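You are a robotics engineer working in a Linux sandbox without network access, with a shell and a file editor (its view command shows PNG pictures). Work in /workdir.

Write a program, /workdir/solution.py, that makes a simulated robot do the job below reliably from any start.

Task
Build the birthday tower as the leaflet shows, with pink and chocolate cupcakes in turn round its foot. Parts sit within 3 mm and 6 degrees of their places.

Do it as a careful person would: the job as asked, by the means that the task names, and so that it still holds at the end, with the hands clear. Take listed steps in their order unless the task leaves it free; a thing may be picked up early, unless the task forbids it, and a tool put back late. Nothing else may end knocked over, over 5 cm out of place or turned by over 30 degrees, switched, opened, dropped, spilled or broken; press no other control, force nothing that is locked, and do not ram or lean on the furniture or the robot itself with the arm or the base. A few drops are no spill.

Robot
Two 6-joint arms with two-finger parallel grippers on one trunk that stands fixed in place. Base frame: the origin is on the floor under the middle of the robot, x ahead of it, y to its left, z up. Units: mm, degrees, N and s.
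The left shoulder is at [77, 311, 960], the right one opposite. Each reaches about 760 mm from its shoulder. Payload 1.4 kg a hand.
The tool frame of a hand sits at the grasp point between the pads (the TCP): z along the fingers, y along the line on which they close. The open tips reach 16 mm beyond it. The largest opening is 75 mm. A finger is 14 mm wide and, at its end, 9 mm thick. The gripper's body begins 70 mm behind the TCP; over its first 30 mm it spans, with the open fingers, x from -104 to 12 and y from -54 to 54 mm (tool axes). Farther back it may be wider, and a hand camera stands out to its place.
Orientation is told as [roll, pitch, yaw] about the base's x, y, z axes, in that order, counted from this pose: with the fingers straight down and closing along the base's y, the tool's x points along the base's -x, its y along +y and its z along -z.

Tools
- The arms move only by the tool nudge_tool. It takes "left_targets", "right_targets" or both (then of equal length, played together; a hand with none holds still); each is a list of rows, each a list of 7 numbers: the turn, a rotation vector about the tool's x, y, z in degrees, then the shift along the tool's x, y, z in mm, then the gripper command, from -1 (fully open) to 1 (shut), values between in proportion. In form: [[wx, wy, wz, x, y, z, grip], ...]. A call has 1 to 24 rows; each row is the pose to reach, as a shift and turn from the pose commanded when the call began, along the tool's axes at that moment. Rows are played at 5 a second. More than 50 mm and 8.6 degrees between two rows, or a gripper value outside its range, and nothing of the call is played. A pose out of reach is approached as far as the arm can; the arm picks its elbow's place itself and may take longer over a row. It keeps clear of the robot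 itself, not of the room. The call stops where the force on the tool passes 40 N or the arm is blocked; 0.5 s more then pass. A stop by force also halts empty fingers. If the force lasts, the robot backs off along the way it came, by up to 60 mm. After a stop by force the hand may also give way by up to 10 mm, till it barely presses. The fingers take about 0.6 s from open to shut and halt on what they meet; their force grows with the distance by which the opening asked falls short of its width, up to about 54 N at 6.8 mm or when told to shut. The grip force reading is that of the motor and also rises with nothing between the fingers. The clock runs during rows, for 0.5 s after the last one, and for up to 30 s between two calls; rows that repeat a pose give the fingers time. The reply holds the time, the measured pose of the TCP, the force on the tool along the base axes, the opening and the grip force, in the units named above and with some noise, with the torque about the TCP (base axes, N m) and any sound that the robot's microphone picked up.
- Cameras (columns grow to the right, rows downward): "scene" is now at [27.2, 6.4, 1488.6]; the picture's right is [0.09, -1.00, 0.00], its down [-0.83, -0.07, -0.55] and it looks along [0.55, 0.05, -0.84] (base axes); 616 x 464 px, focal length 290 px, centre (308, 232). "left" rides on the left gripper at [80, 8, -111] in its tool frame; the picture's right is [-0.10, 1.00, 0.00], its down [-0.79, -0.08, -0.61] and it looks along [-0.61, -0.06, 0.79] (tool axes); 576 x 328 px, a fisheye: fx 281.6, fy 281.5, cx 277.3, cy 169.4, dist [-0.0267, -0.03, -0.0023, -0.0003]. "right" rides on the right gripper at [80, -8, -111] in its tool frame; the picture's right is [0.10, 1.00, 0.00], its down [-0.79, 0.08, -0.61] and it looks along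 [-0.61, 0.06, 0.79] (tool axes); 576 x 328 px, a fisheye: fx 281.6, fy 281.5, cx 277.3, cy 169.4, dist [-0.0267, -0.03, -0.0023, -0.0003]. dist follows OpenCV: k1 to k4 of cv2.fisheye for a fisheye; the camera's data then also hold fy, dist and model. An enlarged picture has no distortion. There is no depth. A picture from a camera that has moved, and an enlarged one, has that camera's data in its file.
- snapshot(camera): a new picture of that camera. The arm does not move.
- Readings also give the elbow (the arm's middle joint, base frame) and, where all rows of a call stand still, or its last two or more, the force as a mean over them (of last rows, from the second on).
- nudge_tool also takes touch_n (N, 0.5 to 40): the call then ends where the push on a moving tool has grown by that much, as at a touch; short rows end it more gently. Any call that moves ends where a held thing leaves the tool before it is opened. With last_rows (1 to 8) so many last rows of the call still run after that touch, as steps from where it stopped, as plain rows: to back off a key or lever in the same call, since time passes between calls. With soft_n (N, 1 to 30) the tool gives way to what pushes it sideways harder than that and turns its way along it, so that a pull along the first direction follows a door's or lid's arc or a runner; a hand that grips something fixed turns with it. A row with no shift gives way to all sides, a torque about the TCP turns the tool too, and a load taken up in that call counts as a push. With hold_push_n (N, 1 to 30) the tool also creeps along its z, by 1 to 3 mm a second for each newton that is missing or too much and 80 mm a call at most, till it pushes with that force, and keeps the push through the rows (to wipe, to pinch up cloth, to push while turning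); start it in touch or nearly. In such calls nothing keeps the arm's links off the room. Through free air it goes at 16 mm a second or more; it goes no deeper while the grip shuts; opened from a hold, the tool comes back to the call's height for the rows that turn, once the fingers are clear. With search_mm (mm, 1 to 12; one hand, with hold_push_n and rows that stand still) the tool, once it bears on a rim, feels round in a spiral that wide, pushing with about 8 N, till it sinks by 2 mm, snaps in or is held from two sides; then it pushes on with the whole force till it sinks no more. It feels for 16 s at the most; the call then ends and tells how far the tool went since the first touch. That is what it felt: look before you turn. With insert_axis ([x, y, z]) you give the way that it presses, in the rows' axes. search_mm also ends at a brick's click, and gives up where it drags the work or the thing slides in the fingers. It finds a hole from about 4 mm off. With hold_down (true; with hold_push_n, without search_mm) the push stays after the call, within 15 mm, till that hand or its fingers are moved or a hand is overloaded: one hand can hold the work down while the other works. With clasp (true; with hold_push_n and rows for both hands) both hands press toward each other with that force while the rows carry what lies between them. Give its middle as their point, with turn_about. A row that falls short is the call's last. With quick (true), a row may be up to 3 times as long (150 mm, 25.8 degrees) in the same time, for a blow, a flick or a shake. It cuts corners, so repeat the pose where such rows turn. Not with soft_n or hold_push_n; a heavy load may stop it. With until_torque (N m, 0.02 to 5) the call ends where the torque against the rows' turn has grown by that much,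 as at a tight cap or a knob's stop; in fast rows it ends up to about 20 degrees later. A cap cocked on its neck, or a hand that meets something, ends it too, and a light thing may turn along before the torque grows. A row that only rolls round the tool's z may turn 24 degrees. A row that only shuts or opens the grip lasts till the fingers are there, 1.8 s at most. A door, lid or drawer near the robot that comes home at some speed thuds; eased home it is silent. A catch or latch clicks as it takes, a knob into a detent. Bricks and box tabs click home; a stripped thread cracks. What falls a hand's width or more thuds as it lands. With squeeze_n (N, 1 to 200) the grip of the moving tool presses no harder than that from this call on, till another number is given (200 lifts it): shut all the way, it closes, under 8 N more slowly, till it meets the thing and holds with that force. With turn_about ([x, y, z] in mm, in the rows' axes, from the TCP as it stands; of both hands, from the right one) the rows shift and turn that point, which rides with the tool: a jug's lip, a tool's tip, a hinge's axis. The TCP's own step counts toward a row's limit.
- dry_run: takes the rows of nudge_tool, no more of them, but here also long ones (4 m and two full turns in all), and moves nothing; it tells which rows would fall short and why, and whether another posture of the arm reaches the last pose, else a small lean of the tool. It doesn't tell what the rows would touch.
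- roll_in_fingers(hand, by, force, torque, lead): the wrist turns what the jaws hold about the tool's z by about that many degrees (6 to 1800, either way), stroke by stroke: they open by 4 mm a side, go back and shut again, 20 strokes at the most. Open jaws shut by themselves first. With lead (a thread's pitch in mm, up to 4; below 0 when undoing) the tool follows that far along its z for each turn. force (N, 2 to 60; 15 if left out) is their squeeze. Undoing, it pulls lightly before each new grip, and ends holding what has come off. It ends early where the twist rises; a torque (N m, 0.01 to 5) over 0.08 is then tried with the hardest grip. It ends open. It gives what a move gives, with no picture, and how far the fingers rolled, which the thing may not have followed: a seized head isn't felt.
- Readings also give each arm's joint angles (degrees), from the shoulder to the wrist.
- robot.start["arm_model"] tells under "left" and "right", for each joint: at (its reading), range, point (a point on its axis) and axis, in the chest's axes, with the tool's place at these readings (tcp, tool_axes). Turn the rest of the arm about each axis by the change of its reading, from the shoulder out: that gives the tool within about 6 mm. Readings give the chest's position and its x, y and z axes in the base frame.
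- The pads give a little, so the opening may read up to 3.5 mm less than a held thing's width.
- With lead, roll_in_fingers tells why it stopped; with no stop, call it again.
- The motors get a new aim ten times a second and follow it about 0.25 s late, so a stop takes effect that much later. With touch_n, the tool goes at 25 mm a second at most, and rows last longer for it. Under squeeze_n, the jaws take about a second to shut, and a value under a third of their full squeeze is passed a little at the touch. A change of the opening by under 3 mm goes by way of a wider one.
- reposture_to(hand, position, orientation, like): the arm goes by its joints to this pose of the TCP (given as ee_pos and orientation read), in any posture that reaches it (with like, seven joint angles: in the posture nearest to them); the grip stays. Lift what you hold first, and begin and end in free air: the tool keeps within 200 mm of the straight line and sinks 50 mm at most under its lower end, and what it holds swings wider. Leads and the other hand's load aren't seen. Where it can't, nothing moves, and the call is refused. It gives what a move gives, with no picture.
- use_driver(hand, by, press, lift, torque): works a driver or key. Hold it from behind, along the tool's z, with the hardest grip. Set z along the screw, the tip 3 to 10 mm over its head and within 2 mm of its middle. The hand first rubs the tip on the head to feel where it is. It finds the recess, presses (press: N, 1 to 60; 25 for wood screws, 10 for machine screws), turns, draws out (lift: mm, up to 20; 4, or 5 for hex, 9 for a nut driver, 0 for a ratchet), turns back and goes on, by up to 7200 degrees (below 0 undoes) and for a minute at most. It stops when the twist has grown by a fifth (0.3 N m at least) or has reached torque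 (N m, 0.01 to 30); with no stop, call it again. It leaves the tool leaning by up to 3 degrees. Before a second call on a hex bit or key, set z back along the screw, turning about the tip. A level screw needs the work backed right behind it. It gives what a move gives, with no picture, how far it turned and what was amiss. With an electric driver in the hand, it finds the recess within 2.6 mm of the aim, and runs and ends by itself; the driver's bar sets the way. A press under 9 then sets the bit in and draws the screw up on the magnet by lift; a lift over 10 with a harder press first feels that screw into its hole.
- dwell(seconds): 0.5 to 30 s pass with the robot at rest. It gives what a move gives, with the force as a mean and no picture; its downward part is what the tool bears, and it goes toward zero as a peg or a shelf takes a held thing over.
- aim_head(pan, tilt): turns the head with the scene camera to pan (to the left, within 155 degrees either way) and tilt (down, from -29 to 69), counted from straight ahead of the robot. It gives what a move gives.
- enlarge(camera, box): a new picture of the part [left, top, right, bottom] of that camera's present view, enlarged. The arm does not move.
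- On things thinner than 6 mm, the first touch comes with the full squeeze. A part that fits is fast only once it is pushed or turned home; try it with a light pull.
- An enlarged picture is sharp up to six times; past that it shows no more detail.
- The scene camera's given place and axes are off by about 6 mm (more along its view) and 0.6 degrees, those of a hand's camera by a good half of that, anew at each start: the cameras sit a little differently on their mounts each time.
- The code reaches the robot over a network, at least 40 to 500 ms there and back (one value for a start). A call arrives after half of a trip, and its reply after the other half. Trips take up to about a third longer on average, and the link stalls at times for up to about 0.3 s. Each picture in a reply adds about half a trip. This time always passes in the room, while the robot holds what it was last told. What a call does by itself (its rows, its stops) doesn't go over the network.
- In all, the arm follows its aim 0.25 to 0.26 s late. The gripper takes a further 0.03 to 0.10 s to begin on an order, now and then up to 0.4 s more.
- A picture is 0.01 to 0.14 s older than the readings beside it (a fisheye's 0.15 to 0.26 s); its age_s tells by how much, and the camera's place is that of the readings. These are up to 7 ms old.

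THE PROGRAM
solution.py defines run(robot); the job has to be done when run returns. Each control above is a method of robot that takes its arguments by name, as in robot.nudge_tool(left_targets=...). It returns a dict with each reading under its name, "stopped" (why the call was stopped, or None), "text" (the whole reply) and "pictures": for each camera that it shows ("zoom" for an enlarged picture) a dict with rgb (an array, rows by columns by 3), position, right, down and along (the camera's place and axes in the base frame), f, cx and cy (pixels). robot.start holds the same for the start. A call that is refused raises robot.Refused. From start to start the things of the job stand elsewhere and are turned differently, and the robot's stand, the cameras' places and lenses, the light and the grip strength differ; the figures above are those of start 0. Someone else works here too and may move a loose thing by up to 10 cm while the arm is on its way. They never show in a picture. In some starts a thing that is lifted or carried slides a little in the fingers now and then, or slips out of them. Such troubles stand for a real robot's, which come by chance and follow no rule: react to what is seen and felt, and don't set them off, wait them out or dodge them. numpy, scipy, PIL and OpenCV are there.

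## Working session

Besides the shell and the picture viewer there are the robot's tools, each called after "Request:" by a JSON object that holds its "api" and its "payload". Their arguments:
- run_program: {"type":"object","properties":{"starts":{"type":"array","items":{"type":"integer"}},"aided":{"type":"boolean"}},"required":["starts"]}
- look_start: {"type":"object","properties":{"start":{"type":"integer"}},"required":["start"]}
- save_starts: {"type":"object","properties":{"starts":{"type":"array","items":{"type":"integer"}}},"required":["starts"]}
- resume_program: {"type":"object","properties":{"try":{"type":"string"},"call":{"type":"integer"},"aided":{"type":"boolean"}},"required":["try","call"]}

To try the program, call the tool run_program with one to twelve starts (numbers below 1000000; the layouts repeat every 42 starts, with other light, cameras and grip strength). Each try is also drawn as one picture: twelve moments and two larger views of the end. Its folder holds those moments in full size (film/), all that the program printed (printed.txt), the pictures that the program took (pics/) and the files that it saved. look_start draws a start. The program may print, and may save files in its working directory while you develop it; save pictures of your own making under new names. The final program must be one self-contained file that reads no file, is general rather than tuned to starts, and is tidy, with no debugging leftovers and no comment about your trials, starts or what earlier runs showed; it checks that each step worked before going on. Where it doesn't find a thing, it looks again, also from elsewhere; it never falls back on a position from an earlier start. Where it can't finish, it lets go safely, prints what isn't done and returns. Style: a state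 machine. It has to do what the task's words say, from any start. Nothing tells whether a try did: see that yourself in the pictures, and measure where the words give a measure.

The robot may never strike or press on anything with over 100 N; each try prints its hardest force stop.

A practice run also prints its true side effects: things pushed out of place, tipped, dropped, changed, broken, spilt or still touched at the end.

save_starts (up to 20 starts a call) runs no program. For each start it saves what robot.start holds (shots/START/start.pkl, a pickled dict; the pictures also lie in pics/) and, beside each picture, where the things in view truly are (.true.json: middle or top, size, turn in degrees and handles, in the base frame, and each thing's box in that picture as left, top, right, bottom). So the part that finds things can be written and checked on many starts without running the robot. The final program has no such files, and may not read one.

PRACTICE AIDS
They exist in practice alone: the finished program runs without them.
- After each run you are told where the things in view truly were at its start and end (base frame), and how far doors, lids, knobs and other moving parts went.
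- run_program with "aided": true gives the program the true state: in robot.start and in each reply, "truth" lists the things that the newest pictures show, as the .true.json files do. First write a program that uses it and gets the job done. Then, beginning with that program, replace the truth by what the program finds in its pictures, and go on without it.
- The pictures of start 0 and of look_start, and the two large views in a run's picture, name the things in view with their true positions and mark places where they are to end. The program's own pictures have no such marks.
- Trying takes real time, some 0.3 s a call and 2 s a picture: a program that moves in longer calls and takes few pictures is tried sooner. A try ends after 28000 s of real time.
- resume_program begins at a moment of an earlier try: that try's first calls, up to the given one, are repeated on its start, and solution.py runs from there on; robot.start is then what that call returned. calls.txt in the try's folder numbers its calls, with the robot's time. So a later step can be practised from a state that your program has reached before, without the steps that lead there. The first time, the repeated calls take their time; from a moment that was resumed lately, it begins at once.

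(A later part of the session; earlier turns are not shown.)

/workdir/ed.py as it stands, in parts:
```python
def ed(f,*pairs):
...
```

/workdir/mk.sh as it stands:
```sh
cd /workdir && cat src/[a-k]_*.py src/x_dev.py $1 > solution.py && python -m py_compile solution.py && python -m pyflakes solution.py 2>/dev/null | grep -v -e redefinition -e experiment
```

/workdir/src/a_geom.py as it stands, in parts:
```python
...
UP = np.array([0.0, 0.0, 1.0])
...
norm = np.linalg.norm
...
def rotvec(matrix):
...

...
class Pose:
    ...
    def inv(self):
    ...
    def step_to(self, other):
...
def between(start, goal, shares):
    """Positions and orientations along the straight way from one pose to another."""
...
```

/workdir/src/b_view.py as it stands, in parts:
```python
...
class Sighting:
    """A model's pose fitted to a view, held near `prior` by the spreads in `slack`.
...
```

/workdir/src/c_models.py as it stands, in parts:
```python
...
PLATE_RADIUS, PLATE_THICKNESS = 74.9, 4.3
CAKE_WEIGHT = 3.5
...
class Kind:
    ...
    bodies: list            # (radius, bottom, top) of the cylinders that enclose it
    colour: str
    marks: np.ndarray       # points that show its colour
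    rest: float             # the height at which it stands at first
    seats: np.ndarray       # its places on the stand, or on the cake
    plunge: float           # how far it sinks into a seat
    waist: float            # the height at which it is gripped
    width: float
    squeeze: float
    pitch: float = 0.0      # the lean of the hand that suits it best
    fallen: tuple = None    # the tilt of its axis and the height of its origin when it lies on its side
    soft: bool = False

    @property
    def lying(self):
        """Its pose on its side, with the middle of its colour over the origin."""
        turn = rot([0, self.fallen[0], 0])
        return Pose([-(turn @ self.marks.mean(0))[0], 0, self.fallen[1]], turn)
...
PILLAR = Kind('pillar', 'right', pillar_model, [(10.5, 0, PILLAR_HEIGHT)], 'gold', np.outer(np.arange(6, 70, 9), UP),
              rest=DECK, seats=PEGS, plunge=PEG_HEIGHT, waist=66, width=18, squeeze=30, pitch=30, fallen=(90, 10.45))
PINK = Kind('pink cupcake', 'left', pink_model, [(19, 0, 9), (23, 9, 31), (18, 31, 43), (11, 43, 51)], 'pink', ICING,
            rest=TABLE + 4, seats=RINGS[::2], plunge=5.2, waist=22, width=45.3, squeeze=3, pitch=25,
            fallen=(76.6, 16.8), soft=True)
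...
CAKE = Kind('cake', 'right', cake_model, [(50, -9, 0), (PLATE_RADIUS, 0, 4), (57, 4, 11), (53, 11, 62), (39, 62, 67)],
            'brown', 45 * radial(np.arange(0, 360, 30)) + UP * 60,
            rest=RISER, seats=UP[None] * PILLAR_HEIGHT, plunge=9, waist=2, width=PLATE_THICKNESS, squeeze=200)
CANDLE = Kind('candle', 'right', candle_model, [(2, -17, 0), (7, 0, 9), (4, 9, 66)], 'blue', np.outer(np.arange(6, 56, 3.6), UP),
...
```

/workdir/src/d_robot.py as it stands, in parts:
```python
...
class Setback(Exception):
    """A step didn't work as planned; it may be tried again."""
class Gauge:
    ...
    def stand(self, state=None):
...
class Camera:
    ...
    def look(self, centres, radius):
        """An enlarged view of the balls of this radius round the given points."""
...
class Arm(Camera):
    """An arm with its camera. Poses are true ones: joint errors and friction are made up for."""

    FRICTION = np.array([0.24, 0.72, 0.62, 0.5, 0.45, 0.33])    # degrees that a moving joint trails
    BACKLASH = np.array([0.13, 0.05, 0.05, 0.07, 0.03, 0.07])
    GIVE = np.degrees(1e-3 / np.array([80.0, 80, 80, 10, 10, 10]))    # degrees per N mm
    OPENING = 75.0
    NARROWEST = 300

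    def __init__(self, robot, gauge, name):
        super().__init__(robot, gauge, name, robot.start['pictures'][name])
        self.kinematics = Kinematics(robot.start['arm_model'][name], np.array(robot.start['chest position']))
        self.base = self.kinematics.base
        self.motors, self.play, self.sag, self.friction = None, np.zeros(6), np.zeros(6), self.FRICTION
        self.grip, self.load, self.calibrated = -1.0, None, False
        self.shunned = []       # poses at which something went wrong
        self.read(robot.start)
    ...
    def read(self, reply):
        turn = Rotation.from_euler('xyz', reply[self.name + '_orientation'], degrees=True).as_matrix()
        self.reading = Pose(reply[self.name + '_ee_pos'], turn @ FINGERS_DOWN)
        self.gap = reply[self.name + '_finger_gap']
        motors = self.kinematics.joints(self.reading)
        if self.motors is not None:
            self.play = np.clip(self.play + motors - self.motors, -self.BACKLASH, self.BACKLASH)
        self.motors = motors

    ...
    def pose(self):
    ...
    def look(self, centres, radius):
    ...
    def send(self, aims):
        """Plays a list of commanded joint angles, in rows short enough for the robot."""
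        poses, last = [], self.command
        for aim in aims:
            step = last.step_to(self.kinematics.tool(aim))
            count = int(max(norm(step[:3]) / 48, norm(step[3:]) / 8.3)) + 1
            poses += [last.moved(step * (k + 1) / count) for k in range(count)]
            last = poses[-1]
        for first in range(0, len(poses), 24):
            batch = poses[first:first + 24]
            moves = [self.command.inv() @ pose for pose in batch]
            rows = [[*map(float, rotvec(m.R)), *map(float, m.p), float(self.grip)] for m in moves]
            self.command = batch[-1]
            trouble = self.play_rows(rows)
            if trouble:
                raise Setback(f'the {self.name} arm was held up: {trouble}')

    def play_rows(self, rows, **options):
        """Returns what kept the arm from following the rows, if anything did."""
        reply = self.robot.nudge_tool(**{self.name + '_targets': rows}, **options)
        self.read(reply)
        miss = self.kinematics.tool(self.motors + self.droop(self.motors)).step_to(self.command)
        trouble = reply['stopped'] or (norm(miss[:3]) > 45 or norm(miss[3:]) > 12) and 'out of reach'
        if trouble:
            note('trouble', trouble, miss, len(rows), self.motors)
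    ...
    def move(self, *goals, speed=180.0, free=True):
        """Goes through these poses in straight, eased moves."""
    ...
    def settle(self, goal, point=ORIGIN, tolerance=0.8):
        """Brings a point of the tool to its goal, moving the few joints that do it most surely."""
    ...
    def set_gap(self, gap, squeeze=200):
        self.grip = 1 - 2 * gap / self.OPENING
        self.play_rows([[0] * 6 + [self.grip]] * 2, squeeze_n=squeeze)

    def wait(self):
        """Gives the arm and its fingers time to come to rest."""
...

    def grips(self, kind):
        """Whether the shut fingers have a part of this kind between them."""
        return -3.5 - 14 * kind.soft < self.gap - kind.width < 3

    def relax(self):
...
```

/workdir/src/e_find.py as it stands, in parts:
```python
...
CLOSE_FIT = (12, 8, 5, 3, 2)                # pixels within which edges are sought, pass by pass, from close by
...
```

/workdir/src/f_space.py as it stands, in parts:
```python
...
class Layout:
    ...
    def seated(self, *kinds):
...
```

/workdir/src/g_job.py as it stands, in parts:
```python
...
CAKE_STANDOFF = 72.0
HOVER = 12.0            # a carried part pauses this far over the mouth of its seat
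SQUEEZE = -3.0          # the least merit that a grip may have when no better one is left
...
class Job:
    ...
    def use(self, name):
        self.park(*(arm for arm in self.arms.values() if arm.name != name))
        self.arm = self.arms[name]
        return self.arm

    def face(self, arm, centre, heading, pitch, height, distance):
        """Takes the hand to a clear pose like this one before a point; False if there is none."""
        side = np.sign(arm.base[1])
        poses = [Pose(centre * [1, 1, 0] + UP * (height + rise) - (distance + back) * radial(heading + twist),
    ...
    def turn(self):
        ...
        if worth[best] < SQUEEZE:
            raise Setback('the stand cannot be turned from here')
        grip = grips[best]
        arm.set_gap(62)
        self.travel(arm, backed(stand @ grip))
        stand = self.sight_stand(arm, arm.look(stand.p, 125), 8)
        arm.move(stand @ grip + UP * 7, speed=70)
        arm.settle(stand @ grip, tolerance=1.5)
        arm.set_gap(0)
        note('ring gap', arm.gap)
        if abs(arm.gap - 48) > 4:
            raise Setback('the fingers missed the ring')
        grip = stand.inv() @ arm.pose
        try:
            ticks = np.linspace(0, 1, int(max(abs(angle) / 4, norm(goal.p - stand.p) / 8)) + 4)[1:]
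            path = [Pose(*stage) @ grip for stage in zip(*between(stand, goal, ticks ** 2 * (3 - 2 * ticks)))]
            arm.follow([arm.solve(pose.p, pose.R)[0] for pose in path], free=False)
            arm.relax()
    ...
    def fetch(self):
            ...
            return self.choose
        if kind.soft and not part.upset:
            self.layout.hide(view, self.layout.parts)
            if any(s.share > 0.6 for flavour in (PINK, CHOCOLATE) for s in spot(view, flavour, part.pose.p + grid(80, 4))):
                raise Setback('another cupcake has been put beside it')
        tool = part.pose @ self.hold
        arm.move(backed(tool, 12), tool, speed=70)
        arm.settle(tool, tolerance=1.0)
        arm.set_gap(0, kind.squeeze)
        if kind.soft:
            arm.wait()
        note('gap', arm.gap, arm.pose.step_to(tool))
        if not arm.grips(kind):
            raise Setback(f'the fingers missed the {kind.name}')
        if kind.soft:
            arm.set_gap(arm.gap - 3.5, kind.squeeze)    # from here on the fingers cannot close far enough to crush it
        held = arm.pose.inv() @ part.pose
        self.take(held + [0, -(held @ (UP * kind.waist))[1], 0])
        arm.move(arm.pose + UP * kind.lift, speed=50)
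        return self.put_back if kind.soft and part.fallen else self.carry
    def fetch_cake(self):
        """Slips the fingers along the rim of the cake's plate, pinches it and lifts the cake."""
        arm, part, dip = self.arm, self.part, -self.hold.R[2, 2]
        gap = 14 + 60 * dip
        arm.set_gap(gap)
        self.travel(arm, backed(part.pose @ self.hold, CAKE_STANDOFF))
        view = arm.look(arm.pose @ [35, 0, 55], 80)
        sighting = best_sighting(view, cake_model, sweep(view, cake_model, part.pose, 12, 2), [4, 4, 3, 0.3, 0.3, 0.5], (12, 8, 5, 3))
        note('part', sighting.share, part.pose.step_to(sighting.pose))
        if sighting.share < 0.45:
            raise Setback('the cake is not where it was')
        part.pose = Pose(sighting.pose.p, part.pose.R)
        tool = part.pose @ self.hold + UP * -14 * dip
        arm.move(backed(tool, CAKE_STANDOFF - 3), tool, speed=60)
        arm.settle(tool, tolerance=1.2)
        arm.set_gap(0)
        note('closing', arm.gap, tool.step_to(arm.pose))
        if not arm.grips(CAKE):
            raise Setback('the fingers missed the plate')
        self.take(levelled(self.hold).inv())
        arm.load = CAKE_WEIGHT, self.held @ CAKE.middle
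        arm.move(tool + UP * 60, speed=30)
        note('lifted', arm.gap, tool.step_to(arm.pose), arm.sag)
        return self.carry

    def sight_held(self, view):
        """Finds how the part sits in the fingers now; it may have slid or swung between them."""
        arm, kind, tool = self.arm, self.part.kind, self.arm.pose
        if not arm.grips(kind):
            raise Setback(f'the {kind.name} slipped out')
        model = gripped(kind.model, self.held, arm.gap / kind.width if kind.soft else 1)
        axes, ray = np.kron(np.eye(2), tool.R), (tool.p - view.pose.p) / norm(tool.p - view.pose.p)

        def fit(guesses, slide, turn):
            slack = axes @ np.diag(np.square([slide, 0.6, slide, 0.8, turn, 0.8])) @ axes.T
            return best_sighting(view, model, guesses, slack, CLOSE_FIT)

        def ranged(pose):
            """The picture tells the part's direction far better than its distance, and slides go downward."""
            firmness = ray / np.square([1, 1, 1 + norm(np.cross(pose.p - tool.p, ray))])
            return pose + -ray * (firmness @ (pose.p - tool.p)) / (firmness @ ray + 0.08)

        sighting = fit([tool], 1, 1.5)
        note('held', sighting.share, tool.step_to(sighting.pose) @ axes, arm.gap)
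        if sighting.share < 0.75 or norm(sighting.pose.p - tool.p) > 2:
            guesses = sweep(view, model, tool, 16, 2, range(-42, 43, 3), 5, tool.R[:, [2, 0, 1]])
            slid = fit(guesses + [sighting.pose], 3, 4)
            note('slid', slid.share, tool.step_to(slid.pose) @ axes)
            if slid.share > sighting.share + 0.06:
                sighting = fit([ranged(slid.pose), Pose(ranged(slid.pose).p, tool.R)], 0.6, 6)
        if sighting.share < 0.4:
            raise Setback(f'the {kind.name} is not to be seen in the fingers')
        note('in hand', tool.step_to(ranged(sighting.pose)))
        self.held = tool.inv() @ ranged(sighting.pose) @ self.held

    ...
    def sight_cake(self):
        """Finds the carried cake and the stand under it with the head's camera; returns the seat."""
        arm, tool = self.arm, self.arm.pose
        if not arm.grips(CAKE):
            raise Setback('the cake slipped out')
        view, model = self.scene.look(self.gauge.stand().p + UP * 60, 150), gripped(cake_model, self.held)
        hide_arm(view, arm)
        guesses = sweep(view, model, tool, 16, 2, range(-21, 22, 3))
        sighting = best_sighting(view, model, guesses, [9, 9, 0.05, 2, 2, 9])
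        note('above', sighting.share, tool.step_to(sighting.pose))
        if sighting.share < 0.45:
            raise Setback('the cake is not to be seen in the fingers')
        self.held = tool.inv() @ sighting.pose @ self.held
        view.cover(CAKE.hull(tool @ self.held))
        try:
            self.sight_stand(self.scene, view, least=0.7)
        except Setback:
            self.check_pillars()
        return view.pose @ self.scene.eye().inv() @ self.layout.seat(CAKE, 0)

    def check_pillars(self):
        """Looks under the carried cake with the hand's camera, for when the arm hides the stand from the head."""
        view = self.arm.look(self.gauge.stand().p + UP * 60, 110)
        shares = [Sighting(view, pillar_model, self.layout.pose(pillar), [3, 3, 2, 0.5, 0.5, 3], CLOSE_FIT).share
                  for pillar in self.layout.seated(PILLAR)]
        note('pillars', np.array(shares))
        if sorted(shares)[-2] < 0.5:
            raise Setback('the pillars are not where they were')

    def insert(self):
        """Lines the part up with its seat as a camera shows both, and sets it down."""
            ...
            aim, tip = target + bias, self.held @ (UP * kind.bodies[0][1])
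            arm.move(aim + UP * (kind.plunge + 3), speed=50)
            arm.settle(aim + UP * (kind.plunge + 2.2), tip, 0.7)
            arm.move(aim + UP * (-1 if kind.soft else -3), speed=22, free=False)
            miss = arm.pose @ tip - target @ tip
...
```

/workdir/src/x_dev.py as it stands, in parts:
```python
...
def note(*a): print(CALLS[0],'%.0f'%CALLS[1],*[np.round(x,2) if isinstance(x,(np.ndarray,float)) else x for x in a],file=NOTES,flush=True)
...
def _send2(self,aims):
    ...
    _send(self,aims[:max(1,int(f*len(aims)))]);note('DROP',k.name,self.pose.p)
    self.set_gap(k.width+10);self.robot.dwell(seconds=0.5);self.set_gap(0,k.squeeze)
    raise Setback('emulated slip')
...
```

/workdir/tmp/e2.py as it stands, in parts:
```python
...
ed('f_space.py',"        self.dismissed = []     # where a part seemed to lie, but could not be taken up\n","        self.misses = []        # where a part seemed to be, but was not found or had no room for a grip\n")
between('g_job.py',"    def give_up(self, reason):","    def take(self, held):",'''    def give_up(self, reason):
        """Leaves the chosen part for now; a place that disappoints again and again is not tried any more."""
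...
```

```bash
cd /workdir; grep -h -B1 -A2 "left the tool" runs/062_start*/notes.txt | cut -c1-220 | head -60; sed -n '/def among_seated/,/^    def /p' src/f_space.py; grep -n "gaps\|\.squeeze\|\.soft" src/[a-f]_*.py
```

```text
38 81   settle 1 [-0.11 -1.43  0.41] [0.21 0.17 0.26] [0.5  0.01 0.17]
39 83 TEXT stopped in row 2 (left hand): the held thing left the tool; the commanded pose is now the measured one
39 83 STOPPED stopped in row 2 (left hand): the held thing left the tool; the commanded pose is now the measured one
39 83 trouble stopped in row 2 (left hand): the held thing left the tool; the commanded pose is now the measured one [ 0.03 -1.5  -0.28 -0.1   0.1  -0.19] 2 [ 17.22  35.15 109.94   5.84  87.13  -4.79]
43 91 HOLD P42.5:200 46.1/0.1 42.4/1.8 42.4/1.3 42.4/1.9 42.4/1.1 
48 98 TEXT stopped in row 1 (left hand): the held thing left the tool; the commanded pose is now the measured one
48 98 STOPPED stopped in row 1 (left hand): the held thing left the tool; the commanded pose is now the measured one
48 98 trouble stopped in row 1 (left hand): the held thing left the tool; the commanded pose is now the measured one [ 4.58 -4.58 50.4  -1.15 -1.08 -0.44] 8 [ 17.28  35.2  110.08   5.79  87.77  -4.75]
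49 99 HOLD P42.5:200 42.7/1.8 42.7/1.5 42.7/1.4 42.7/1.2 42.7/1.1 STOP
51 102 TEXT stopped in row 2 (left hand): the held thing left the tool; the commanded pose is now the measured one
51 102 STOPPED stopped in row 2 (left hand): the held thing left the tool; the commanded pose is now the measured one
51 102 trouble stopped in row 2 (left hand): the held thing left the tool; the commanded pose is now the measured one [ 4.37 -2.46  8.32 -0.6  -0.92 -0.2 ] 2 [ 17.27  35.18 109.85   5.48  87.32  -4.72]
55 110 HOLD P42.5:200 45.7/0.1 42.6/1.3 42.6/1.6 42.6/1.6 42.6/1.0 
58 114 CUP chocolate cupcake [471.27 173.39 744.19] 0.95 [-2.26  0.53 -0.13]
60 118   settle 1 [-1.42 -0.12 -1.46] [-0.07  0.24 -0.86] [ 0.19 -0.11 -0.27]
61 120 TEXT stopped in row 2 (left hand): the held thing left the tool; the commanded pose is now the measured one
61 120 STOPPED stopped in row 2 (left hand): the held thing left the tool; the commanded pose is now the measured one
61 120 trouble stopped in row 2 (left hand): the held thing left the tool; the commanded pose is now the measured one [-3.89  0.95 -6.98  0.38  1.3   0.32] 2 [ 17.47  34.78 110.36   5.93  87.86  -4.05]
65 127 HOLD P42.5:200 45.3/0.1 42.3/1.4 42.3/1.5 42.3/1.2 42.3/1.2 
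67 130 TEXT stopped in row 2 (left hand): the held thing left the tool; the commanded pose is now the measured one
67 130 STOPPED stopped in row 2 (left hand): the held thing left the tool; the commanded pose is now the measured one
67 130 trouble stopped in row 2 (left hand): the held thing left the tool; the commanded pose is now the measured one [-1.69  0.48 -5.4   0.02  0.09  0.01] 2 [ 17.35  34.81 110.27   6.59  87.9   -4.45]
71 139 HOLD P42.5:200 42.7/1.1 42.7/1.5 42.7/1.3 42.7/1.6 42.7/1.1 
73 141 TEXT stopped in row 2 (left hand): the held thing left the tool; the commanded pose is now the measured one
73 141 STOPPED stopped in row 2 (left hand): the held thing left the tool; the commanded pose is now the measured one
73 141 trouble stopped in row 2 (left hand): the held thing left the tool; the commanded pose is now the measured one [-2.56 -0.7  -5.66  0.05  0.4  -0.72] 2 [ 17.34  34.66 110.65   6.16  87.83  -4.35]
77 149 HOLD P42.5:200 45.2/0.1 42.7/1.0 42.7/0.5 42.7/1.3 42.7/0.6 
79 152 TEXT stopped in row 2 (left hand): the held thing left the tool; the commanded pose is now the measured one
79 152 STOPPED stopped in row 2 (left hand): the held thing left the tool; the commanded pose is now the measured one
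79 152 trouble stopped in row 2 (left hand): the held thing left the tool; the commanded pose is now the measured one [-2.85  0.36 -5.63  0.03  0.57  0.2 ] 2 [ 17.18  34.64 110.79   5.67  87.52  -4.13]
83 160 HOLD P42.5:200 45.4/0.2 42.6/0.6 42.6/1.0 42.6/0.8 42.6/0.9 
86 164 CUP chocolate cupcake [469.02 173.91 744.06] 0.95 [-1.48  0.22 -0.02]
89 170   settle 2 [-0.64  1.63 -1.12] [-0.24  0.72 -0.97] [-0.38  0.1  -0.24]
90 171 TEXT stopped in row 2 (left hand): the held thing left the tool; the commanded pose is now the measured one
90 171 STOPPED stopped in row 2 (left hand): the held thing left the tool; the commanded pose is now the measured one
90 171 trouble stopped in row 2 (left hand): the held thing left the tool; the commanded pose is now the measured one [ 3.41  0.78  2.31  0.1  -0.4   0.02] 2 [ 17.83  34.54 110.76   5.6   88.93  -4.08]
94 179 HOLD P42.5:200 45.1/0.0 42.5/0.9 42.5/0.8 42.5/1.0 42.5/1.2 
96 182 TEXT stopped in row 2 (left hand): the held thing left the tool; the commanded pose is now the measured one
96 182 STOPPED stopped in row 2 (left hand): the held thing left the tool; the commanded pose is now the measured one
96 182 trouble stopped in row 2 (left hand): the held thing left the tool; the commanded pose is now the measured one [-2.66  0.17 -6.84  0.22  0.42 -0.06] 2 [ 17.61  34.38 110.74   6.31  88.41  -4.38]
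100 190 HOLD P42.5:200 42.6/1.0 42.6/0.0 42.6/1.2 42.6/0.7 42.6/0.4 
102 192 TEXT stopped in row 2 (left hand): the held thing left the tool; the commanded pose is now the measured one
102 192 STOPPED stopped in row 2 (left hand): the held thing left the tool; the commanded pose is now the measured one
102 192 trouble stopped in row 2 (left hand): the held thing left the tool; the commanded pose is now the measured one [-1.83  1.34 -6.07  0.18  0.68  0.26] 2 [ 17.65  34.25 111.31   5.46  88.55  -4.07]
106 200 HOLD P42.5:200 45.6/0.1 42.6/0.8 42.6/0.4 42.6/0.8 42.6/1.1 
108 203 TEXT stopped in row 2 (left hand): the held thing left the tool; the commanded pose is now the measured one
108 203 STOPPED stopped in row 2 (left hand): the held thing left the tool; the commanded pose is now the measured one
108 203 trouble stopped in row 2 (left hand): the held thing left the tool; the commanded pose is now the measured one [-2.07  1.04 -4.33  0.32  0.46 -0.14] 2 [ 17.62  34.59 111.17   5.56  88.51  -4.54]
112 211 HOLD P42.5:200 45.4/0.1 42.8/0.9 42.8/1.0 42.8/0.5 42.8/1.6 
115 215 CUP chocolate cupcake [467.54 174.13 744.04] 0.93 [-2.64  0.33 -0.34]
117 219   settle 1 [-1.85  0.01 -1.48] [-0.79 -0.06 -0.41] [ 0.22  0.2  -0.15]
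118 221 TEXT stopped in row 2 (left hand): the held thing left the tool; the commanded pose is now the measured one
118 221 STOPPED stopped in row 2 (left hand): the held thing left the tool; the commanded pose is now the measured one
118 221 trouble stopped in row 2 (left hand): the held thing left the tool; the commanded pose is now the measured one [-2.8   1.23 -4.51 -0.04  1.19  0.58] 2 [ 17.4   34.21 111.73   5.02  88.02  -4.28]
122 229 HOLD P42.5:200 42.8/0.5 42.8/0.9 42.8/1.3 42.8/0.9 42.8/0.9 
128 238 CUP pink cupcake [484.5  251.31 744.  ] 0.79 [-1.21  1.02  0.12]
--
257 478   settle 0 [-0.13 -0.56 -0.49] [-0.13 -0.56 -0.49] [-0.13  0.09  0.14]
258 480 TEXT stopped in row 2 (left hand): the held thing left the tool; the commanded pose is now the measured one
258 480 STOPPED stopped in row 2 (left hand): the held thing left the tool; the commanded pose is now the measured one
    def among_seated(self, model, pose=Pose(), *without):
        """A model at this pose on the stand, less what the seated parts hide of it."""
        return shaded(model, [[x, y, radius, z + low, z + high] for part in self.seated(*STEPS) if part not in without
                              for x, y, z in [pose.inv() @ part.pose.p] for radius, low, high in part.kind.bodies])

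    def is_gone(self, view, part):
src/c_models.py:209:    def gaps(self):
src/c_models.py:211:        return self.width - 7 * self.soft, self.width + 13
src/c_models.py:228:        return self.height + 8 if self.soft else self.plunge + 12
src/d_robot.py:264:        return -3.5 - 14 * kind.soft < self.gap - kind.width < 3
src/f_space.py:14:def hand_balls(gaps):
src/f_space.py:16:    finger = np.concatenate([FINGER_BALLS + [0, gap / 2, 0, 0] for gap in np.atleast_1d(gaps)])
src/f_space.py:54:def merit(arm, stations, gaps, blocks):
src/f_space.py:59:    clear = assess(arm, p[reached], R[reached], hand_balls(gaps), blocks)[0].min(1)
src/f_space.py:222:        pose, bare = self.pose(part), sunk(part.kind.model) if part.kind.soft else part.kind.model
```

```bash
cd /workdir; mkdir -p old/062; cp src/*.py old/062/; cat > tmp/e70.py <<'E'
import sys;sys.path.insert(0,'/workdir')
from ed import *
ed('c_models.py',"return self.width - 7 * self.soft, self.width + 13","return self.width - 3 * self.soft, self.width + 13",
   "width=45.3, squeeze=3, pitch=25","width=45.3, pitch=25",
   "waist=2, width=PLATE_THICKNESS, squeeze=200)","waist=2, width=PLATE_THICKNESS)",
   "    squeeze: float\n","    squeeze: float = 200.0\n")
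ed('d_robot.py',"        self.gap = reply[self.name + '_finger_gap']\n",
   "        self.gap, self.force = reply[self.name + '_finger_gap'], reply[self.name + '_grasp_force']\n",
"""            batch = poses[first:first + 24]
            moves = [self.command.inv() @ pose for pose in batch]
            rows = [[*map(float, rotvec(m.R)), *map(float, m.p), float(self.grip)] for m in moves]
            self.command = batch[-1]
            trouble = self.play_rows(rows)
            if trouble:
                raise Setback(f'the {self.name} arm was held up: {trouble}')

    def play_rows(self, rows, **options):
        \"\"\"Returns what kept the arm from following the rows, if anything did.\"\"\"
        reply = self.robot.nudge_tool(**{self.name + '_targets': rows}, **options)
        self.read(reply)
""","""            batch = poses[first:first + 24]
            trouble = self.play_rows(batch)
            if trouble and 'left the tool' in trouble and self.cradles():
                # The robot may take a light grip for lost while the fingers still feel the part.
                trouble = self.play_rows(batch[np.argmin([norm(self.command.step_to(pose)) for pose in batch]):])
            if trouble:
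                raise Setback(f'the {self.name} arm was held up: {trouble}')

    def play_rows(self, poses, **options):
        \"\"\"Commands these poses in one call; returns what kept the arm from following, if anything did.\"\"\"
        moves, self.command = [self.command.inv() @ pose for pose in poses], poses[-1]
        rows = [[*map(float, rotvec(m.R).round(4)), *map(float, m.p.round(4)), float(self.grip)] for m in moves]
        reply = self.robot.nudge_tool(**{self.name + '_targets': rows}, **options)
        self.read(reply)
""",
"self.play_rows([[0] * 6 + [self.grip]] * 2, squeeze_n=squeeze)","self.play_rows([self.command] * 2, squeeze_n=squeeze)",
"""    def grips(self, kind):
        \"\"\"Whether the shut fingers have a part of this kind between them.\"\"\"
        return -3.5 - 14 * kind.soft < self.gap - kind.width < 3
""","""    def close_on(self, kind):
        \"\"\"Hard parts are gripped by force, soft ones by an opening just short of their width, which cannot crush.\"\"\"
        if not kind.soft:
            return self.set_gap(0, kind.squeeze)
        for gap in kind.gaps[0], kind.gaps[0] - 1.5:
            self.set_gap(gap)
            gaps = [self.gap]
            while len(gaps) < 3 or np.ptp(gaps[-3:]) > 0.3 and len(gaps) < 10:
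                self.wait()
                gaps.append(self.gap)
            note('cradle', np.array(gaps), self.force)
            if self.cradles():
                break

    def cradles(self):
        \"\"\"Whether the half open fingers bear on something; so small a force is read again before it is doubted.\"\"\"
        for _ in range(4):
            if self.grip < 1 and self.force < self.TOUCH:
                note('weak', self.gap, self.force)
                self.wait()
        return self.grip < 1 and self.force >= self.TOUCH

    def grips(self, kind):
        \"\"\"Whether the fingers have a part of this kind between them.\"\"\"
        return self.cradles() if kind.soft else -3.5 < self.gap - kind.width < 3
""",
"    OPENING = 75.0\n","    OPENING = 75.0\n    TOUCH = 0.5     # the least grip force that tells of something between the fingers\n")
ed('g_job.py',"""        arm.set_gap(0, kind.squeeze)
        if kind.soft:
            arm.wait()
""","        arm.close_on(kind)\n",
"""        if kind.soft:
            arm.set_gap(arm.gap - 3.5, kind.squeeze)    # from here on the fingers cannot close far enough to crush it
""","",
"""        arm.set_gap(0)
        note('closing'""","""        arm.close_on(CAKE)
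        note('closing'""",
"""        arm.load = CAKE_WEIGHT, self.held @ CAKE.middle
""","""        self.hold, arm.load = part.pose.inv() @ arm.pose, (CAKE_WEIGHT, self.held @ CAKE.middle)
""",
"""        arm, tool = self.arm, self.arm.pose
        if not arm.grips(CAKE):
            raise Setback('the cake slipped out')
""","""        arm = self.arm
        if not arm.grips(CAKE):
            raise Setback('the cake slipped out')
        drops = self.sight_pillars()
        tool = arm.pose + -UP * np.mean(drops + [CAKE_DROP])
""",
"""        except Setback:
            self.check_pillars()
""","""        except Setback:
            if not drops:
                raise
""",
"            arm.move(aim + UP * (kind.plunge + 3), speed=50)\n            arm.settle(aim + UP * (kind.plunge + 2.2), tip, 0.7)\n",
"            mouth = aim + UP * (kind.plunge + (5 if kind is CAKE else 2.2))\n            arm.move(mouth + 0.8 * UP, speed=50)\n            arm.settle(mouth, tip, 0.7)\n",
"HOVER = 12.0 ","CAKE_DROP = 2.0         # the cake's weight bends the arm by about this much, unseen by its motors\nHOVER = 12.0 ",
"note('held', sighting.share, tool.step_to(sighting.pose) @ axes, arm.gap)","note('held', sighting.share, tool.step_to(sighting.pose) @ axes, arm.gap, arm.force)")
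between('g_job.py',"    def check_pillars(self):","    def insert(self):",'''    def sight_pillars(self):
        """Looks under the carried cake at the two nearest pillars; tells by each how far the hand has dropped."""
        view = self.arm.look(self.gauge.stand().p + UP * 60, 110)
        poses = sorted(map(self.layout.pose, self.layout.seated(PILLAR)), key=lambda pose: norm(pose.p - view.pose.p))
        sightings = [Sighting(view, pillar_model, pose + UP * CAKE_DROP, [3, 3, 3, 0.5, 0.5, 3], CLOSE_FIT) for pose in poses[:2]]
        note('pillars', *[(round(s.share, 2), (s.pose.p - pose.p).round(1).tolist()) for s, pose in zip(sightings, poses)])
        return [(s.pose.p - pose.p)[2] for s, pose in zip(sightings, poses) if s.share > 0.6]

''')
E
python tmp/e70.py; grep -n "len(rows)" src/d_robot.py; sed -n '/def sight_cake/,/def insert/p' src/g_job.py; grep -n "CLOSE_FIT =" src/*.py; sed -i 's/self.set_gap(0,k.squeeze)/self.set_gap(k.gaps[0] if k.soft else 0,k.squeeze)/' src/x_dev.py; sh mk.sh; sed -n '/^class Pose/,/^def /p' src/a_geom.py
```

```text
189:            note('trouble', trouble, miss, len(rows), self.motors)
    def sight_cake(self):
        """Finds the carried cake and the stand under it with the head's camera; returns the seat."""
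        arm = self.arm
        if not arm.grips(CAKE):
            raise Setback('the cake slipped out')
        drops = self.sight_pillars()
        tool = arm.pose + -UP * np.mean(drops + [CAKE_DROP])
        view, model = self.scene.look(self.gauge.stand().p + UP * 60, 150), gripped(cake_model, self.held)
        hide_arm(view, arm)
        guesses = sweep(view, model, tool, 16, 2, range(-21, 22, 3))
        sighting = best_sighting(view, model, guesses, [9, 9, 0.05, 2, 2, 9])
        note('above', sighting.share, tool.step_to(sighting.pose))
        if sighting.share < 0.45:
            raise Setback('the cake is not to be seen in the fingers')
        self.held = tool.inv() @ sighting.pose @ self.held
        view.cover(CAKE.hull(tool @ self.held))
        try:
            self.sight_stand(self.scene, view, least=0.7)
        except Setback:
            if not drops:
                raise
        return view.pose @ self.scene.eye().inv() @ self.layout.seat(CAKE, 0)

    def sight_pillars(self):
        """Looks under the carried cake at the two nearest pillars; tells by each how far the hand has dropped."""
        view = self.arm.look(self.gauge.stand().p + UP * 60, 110)
        poses = sorted(map(self.layout.pose, self.layout.seated(PILLAR)), key=lambda pose: norm(pose.p - view.pose.p))
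        sightings = [Sighting(view, pillar_model, pose + UP * CAKE_DROP, [3, 3, 3, 0.5, 0.5, 3], CLOSE_FIT) for pose in poses[:2]]
        note('pillars', *[(round(s.share, 2), (s.pose.p - pose.p).round(1).tolist()) for s, pose in zip(sightings, poses)])
        return [(s.pose.p - pose.p)[2] for s, pose in zip(sightings, poses) if s.share > 0.6]

    def insert(self):
src/e_find.py:5:CLOSE_FIT = (12, 8, 5, 3, 2)                # pixels within which edges are sought, pass by pass, from close by
class Pose:
    """A rigid placement; `@` chains it with another pose or applies it to points."""

    def __init__(self, p=(0, 0, 0), R=None):
        self.p = np.array(p, float)
        self.R = np.eye(3) if R is None else np.array(R, float)

    def __matmul__(self, other):
        if isinstance(other, Pose):
            return Pose(self.p + self.R @ other.p, self.R @ other.R)
        return np.asarray(other, float) @ self.R.T + self.p

    def __add__(self, shift):
        return Pose(self.p + shift, self.R)

    def inv(self):
        return Pose(-self.R.T @ self.p, self.R.T)

    def moved(self, step):
        """Shifted by step[:3] and turned about its own origin by step[3:], in outer axes."""
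        return Pose(self.p + step[:3], rot(step[3:]) @ self.R)

    def step_to(self, other):
        return np.r_[other.p - self.p, rotvec(other.R @ self.R.T)]

    @property
    def yaw(self):
        return bearing(self.R[:, 0])

    @property
    def tilt(self):
        return np.degrees(np.arccos(np.clip(self.R[2, 2], -1, 1)))


def between(start, goal, shares):
```

```bash
cd /workdir; sed -i "s/note('trouble', trouble, miss, len(rows), self.motors)/note('trouble', trouble, miss, len(rows), self.gap, self.force)/" src/d_robot.py; sh mk.sh; tail -5 solution.py
```

```text
        if 'experiment' in globals():experiment(JOB[0])
        else:JOB[0].run(first)
    except Exception:note(traceback.format_exc());raise
    finally:dump()
    note('real',time.time()-T0,'cpu',time.process_time())
```

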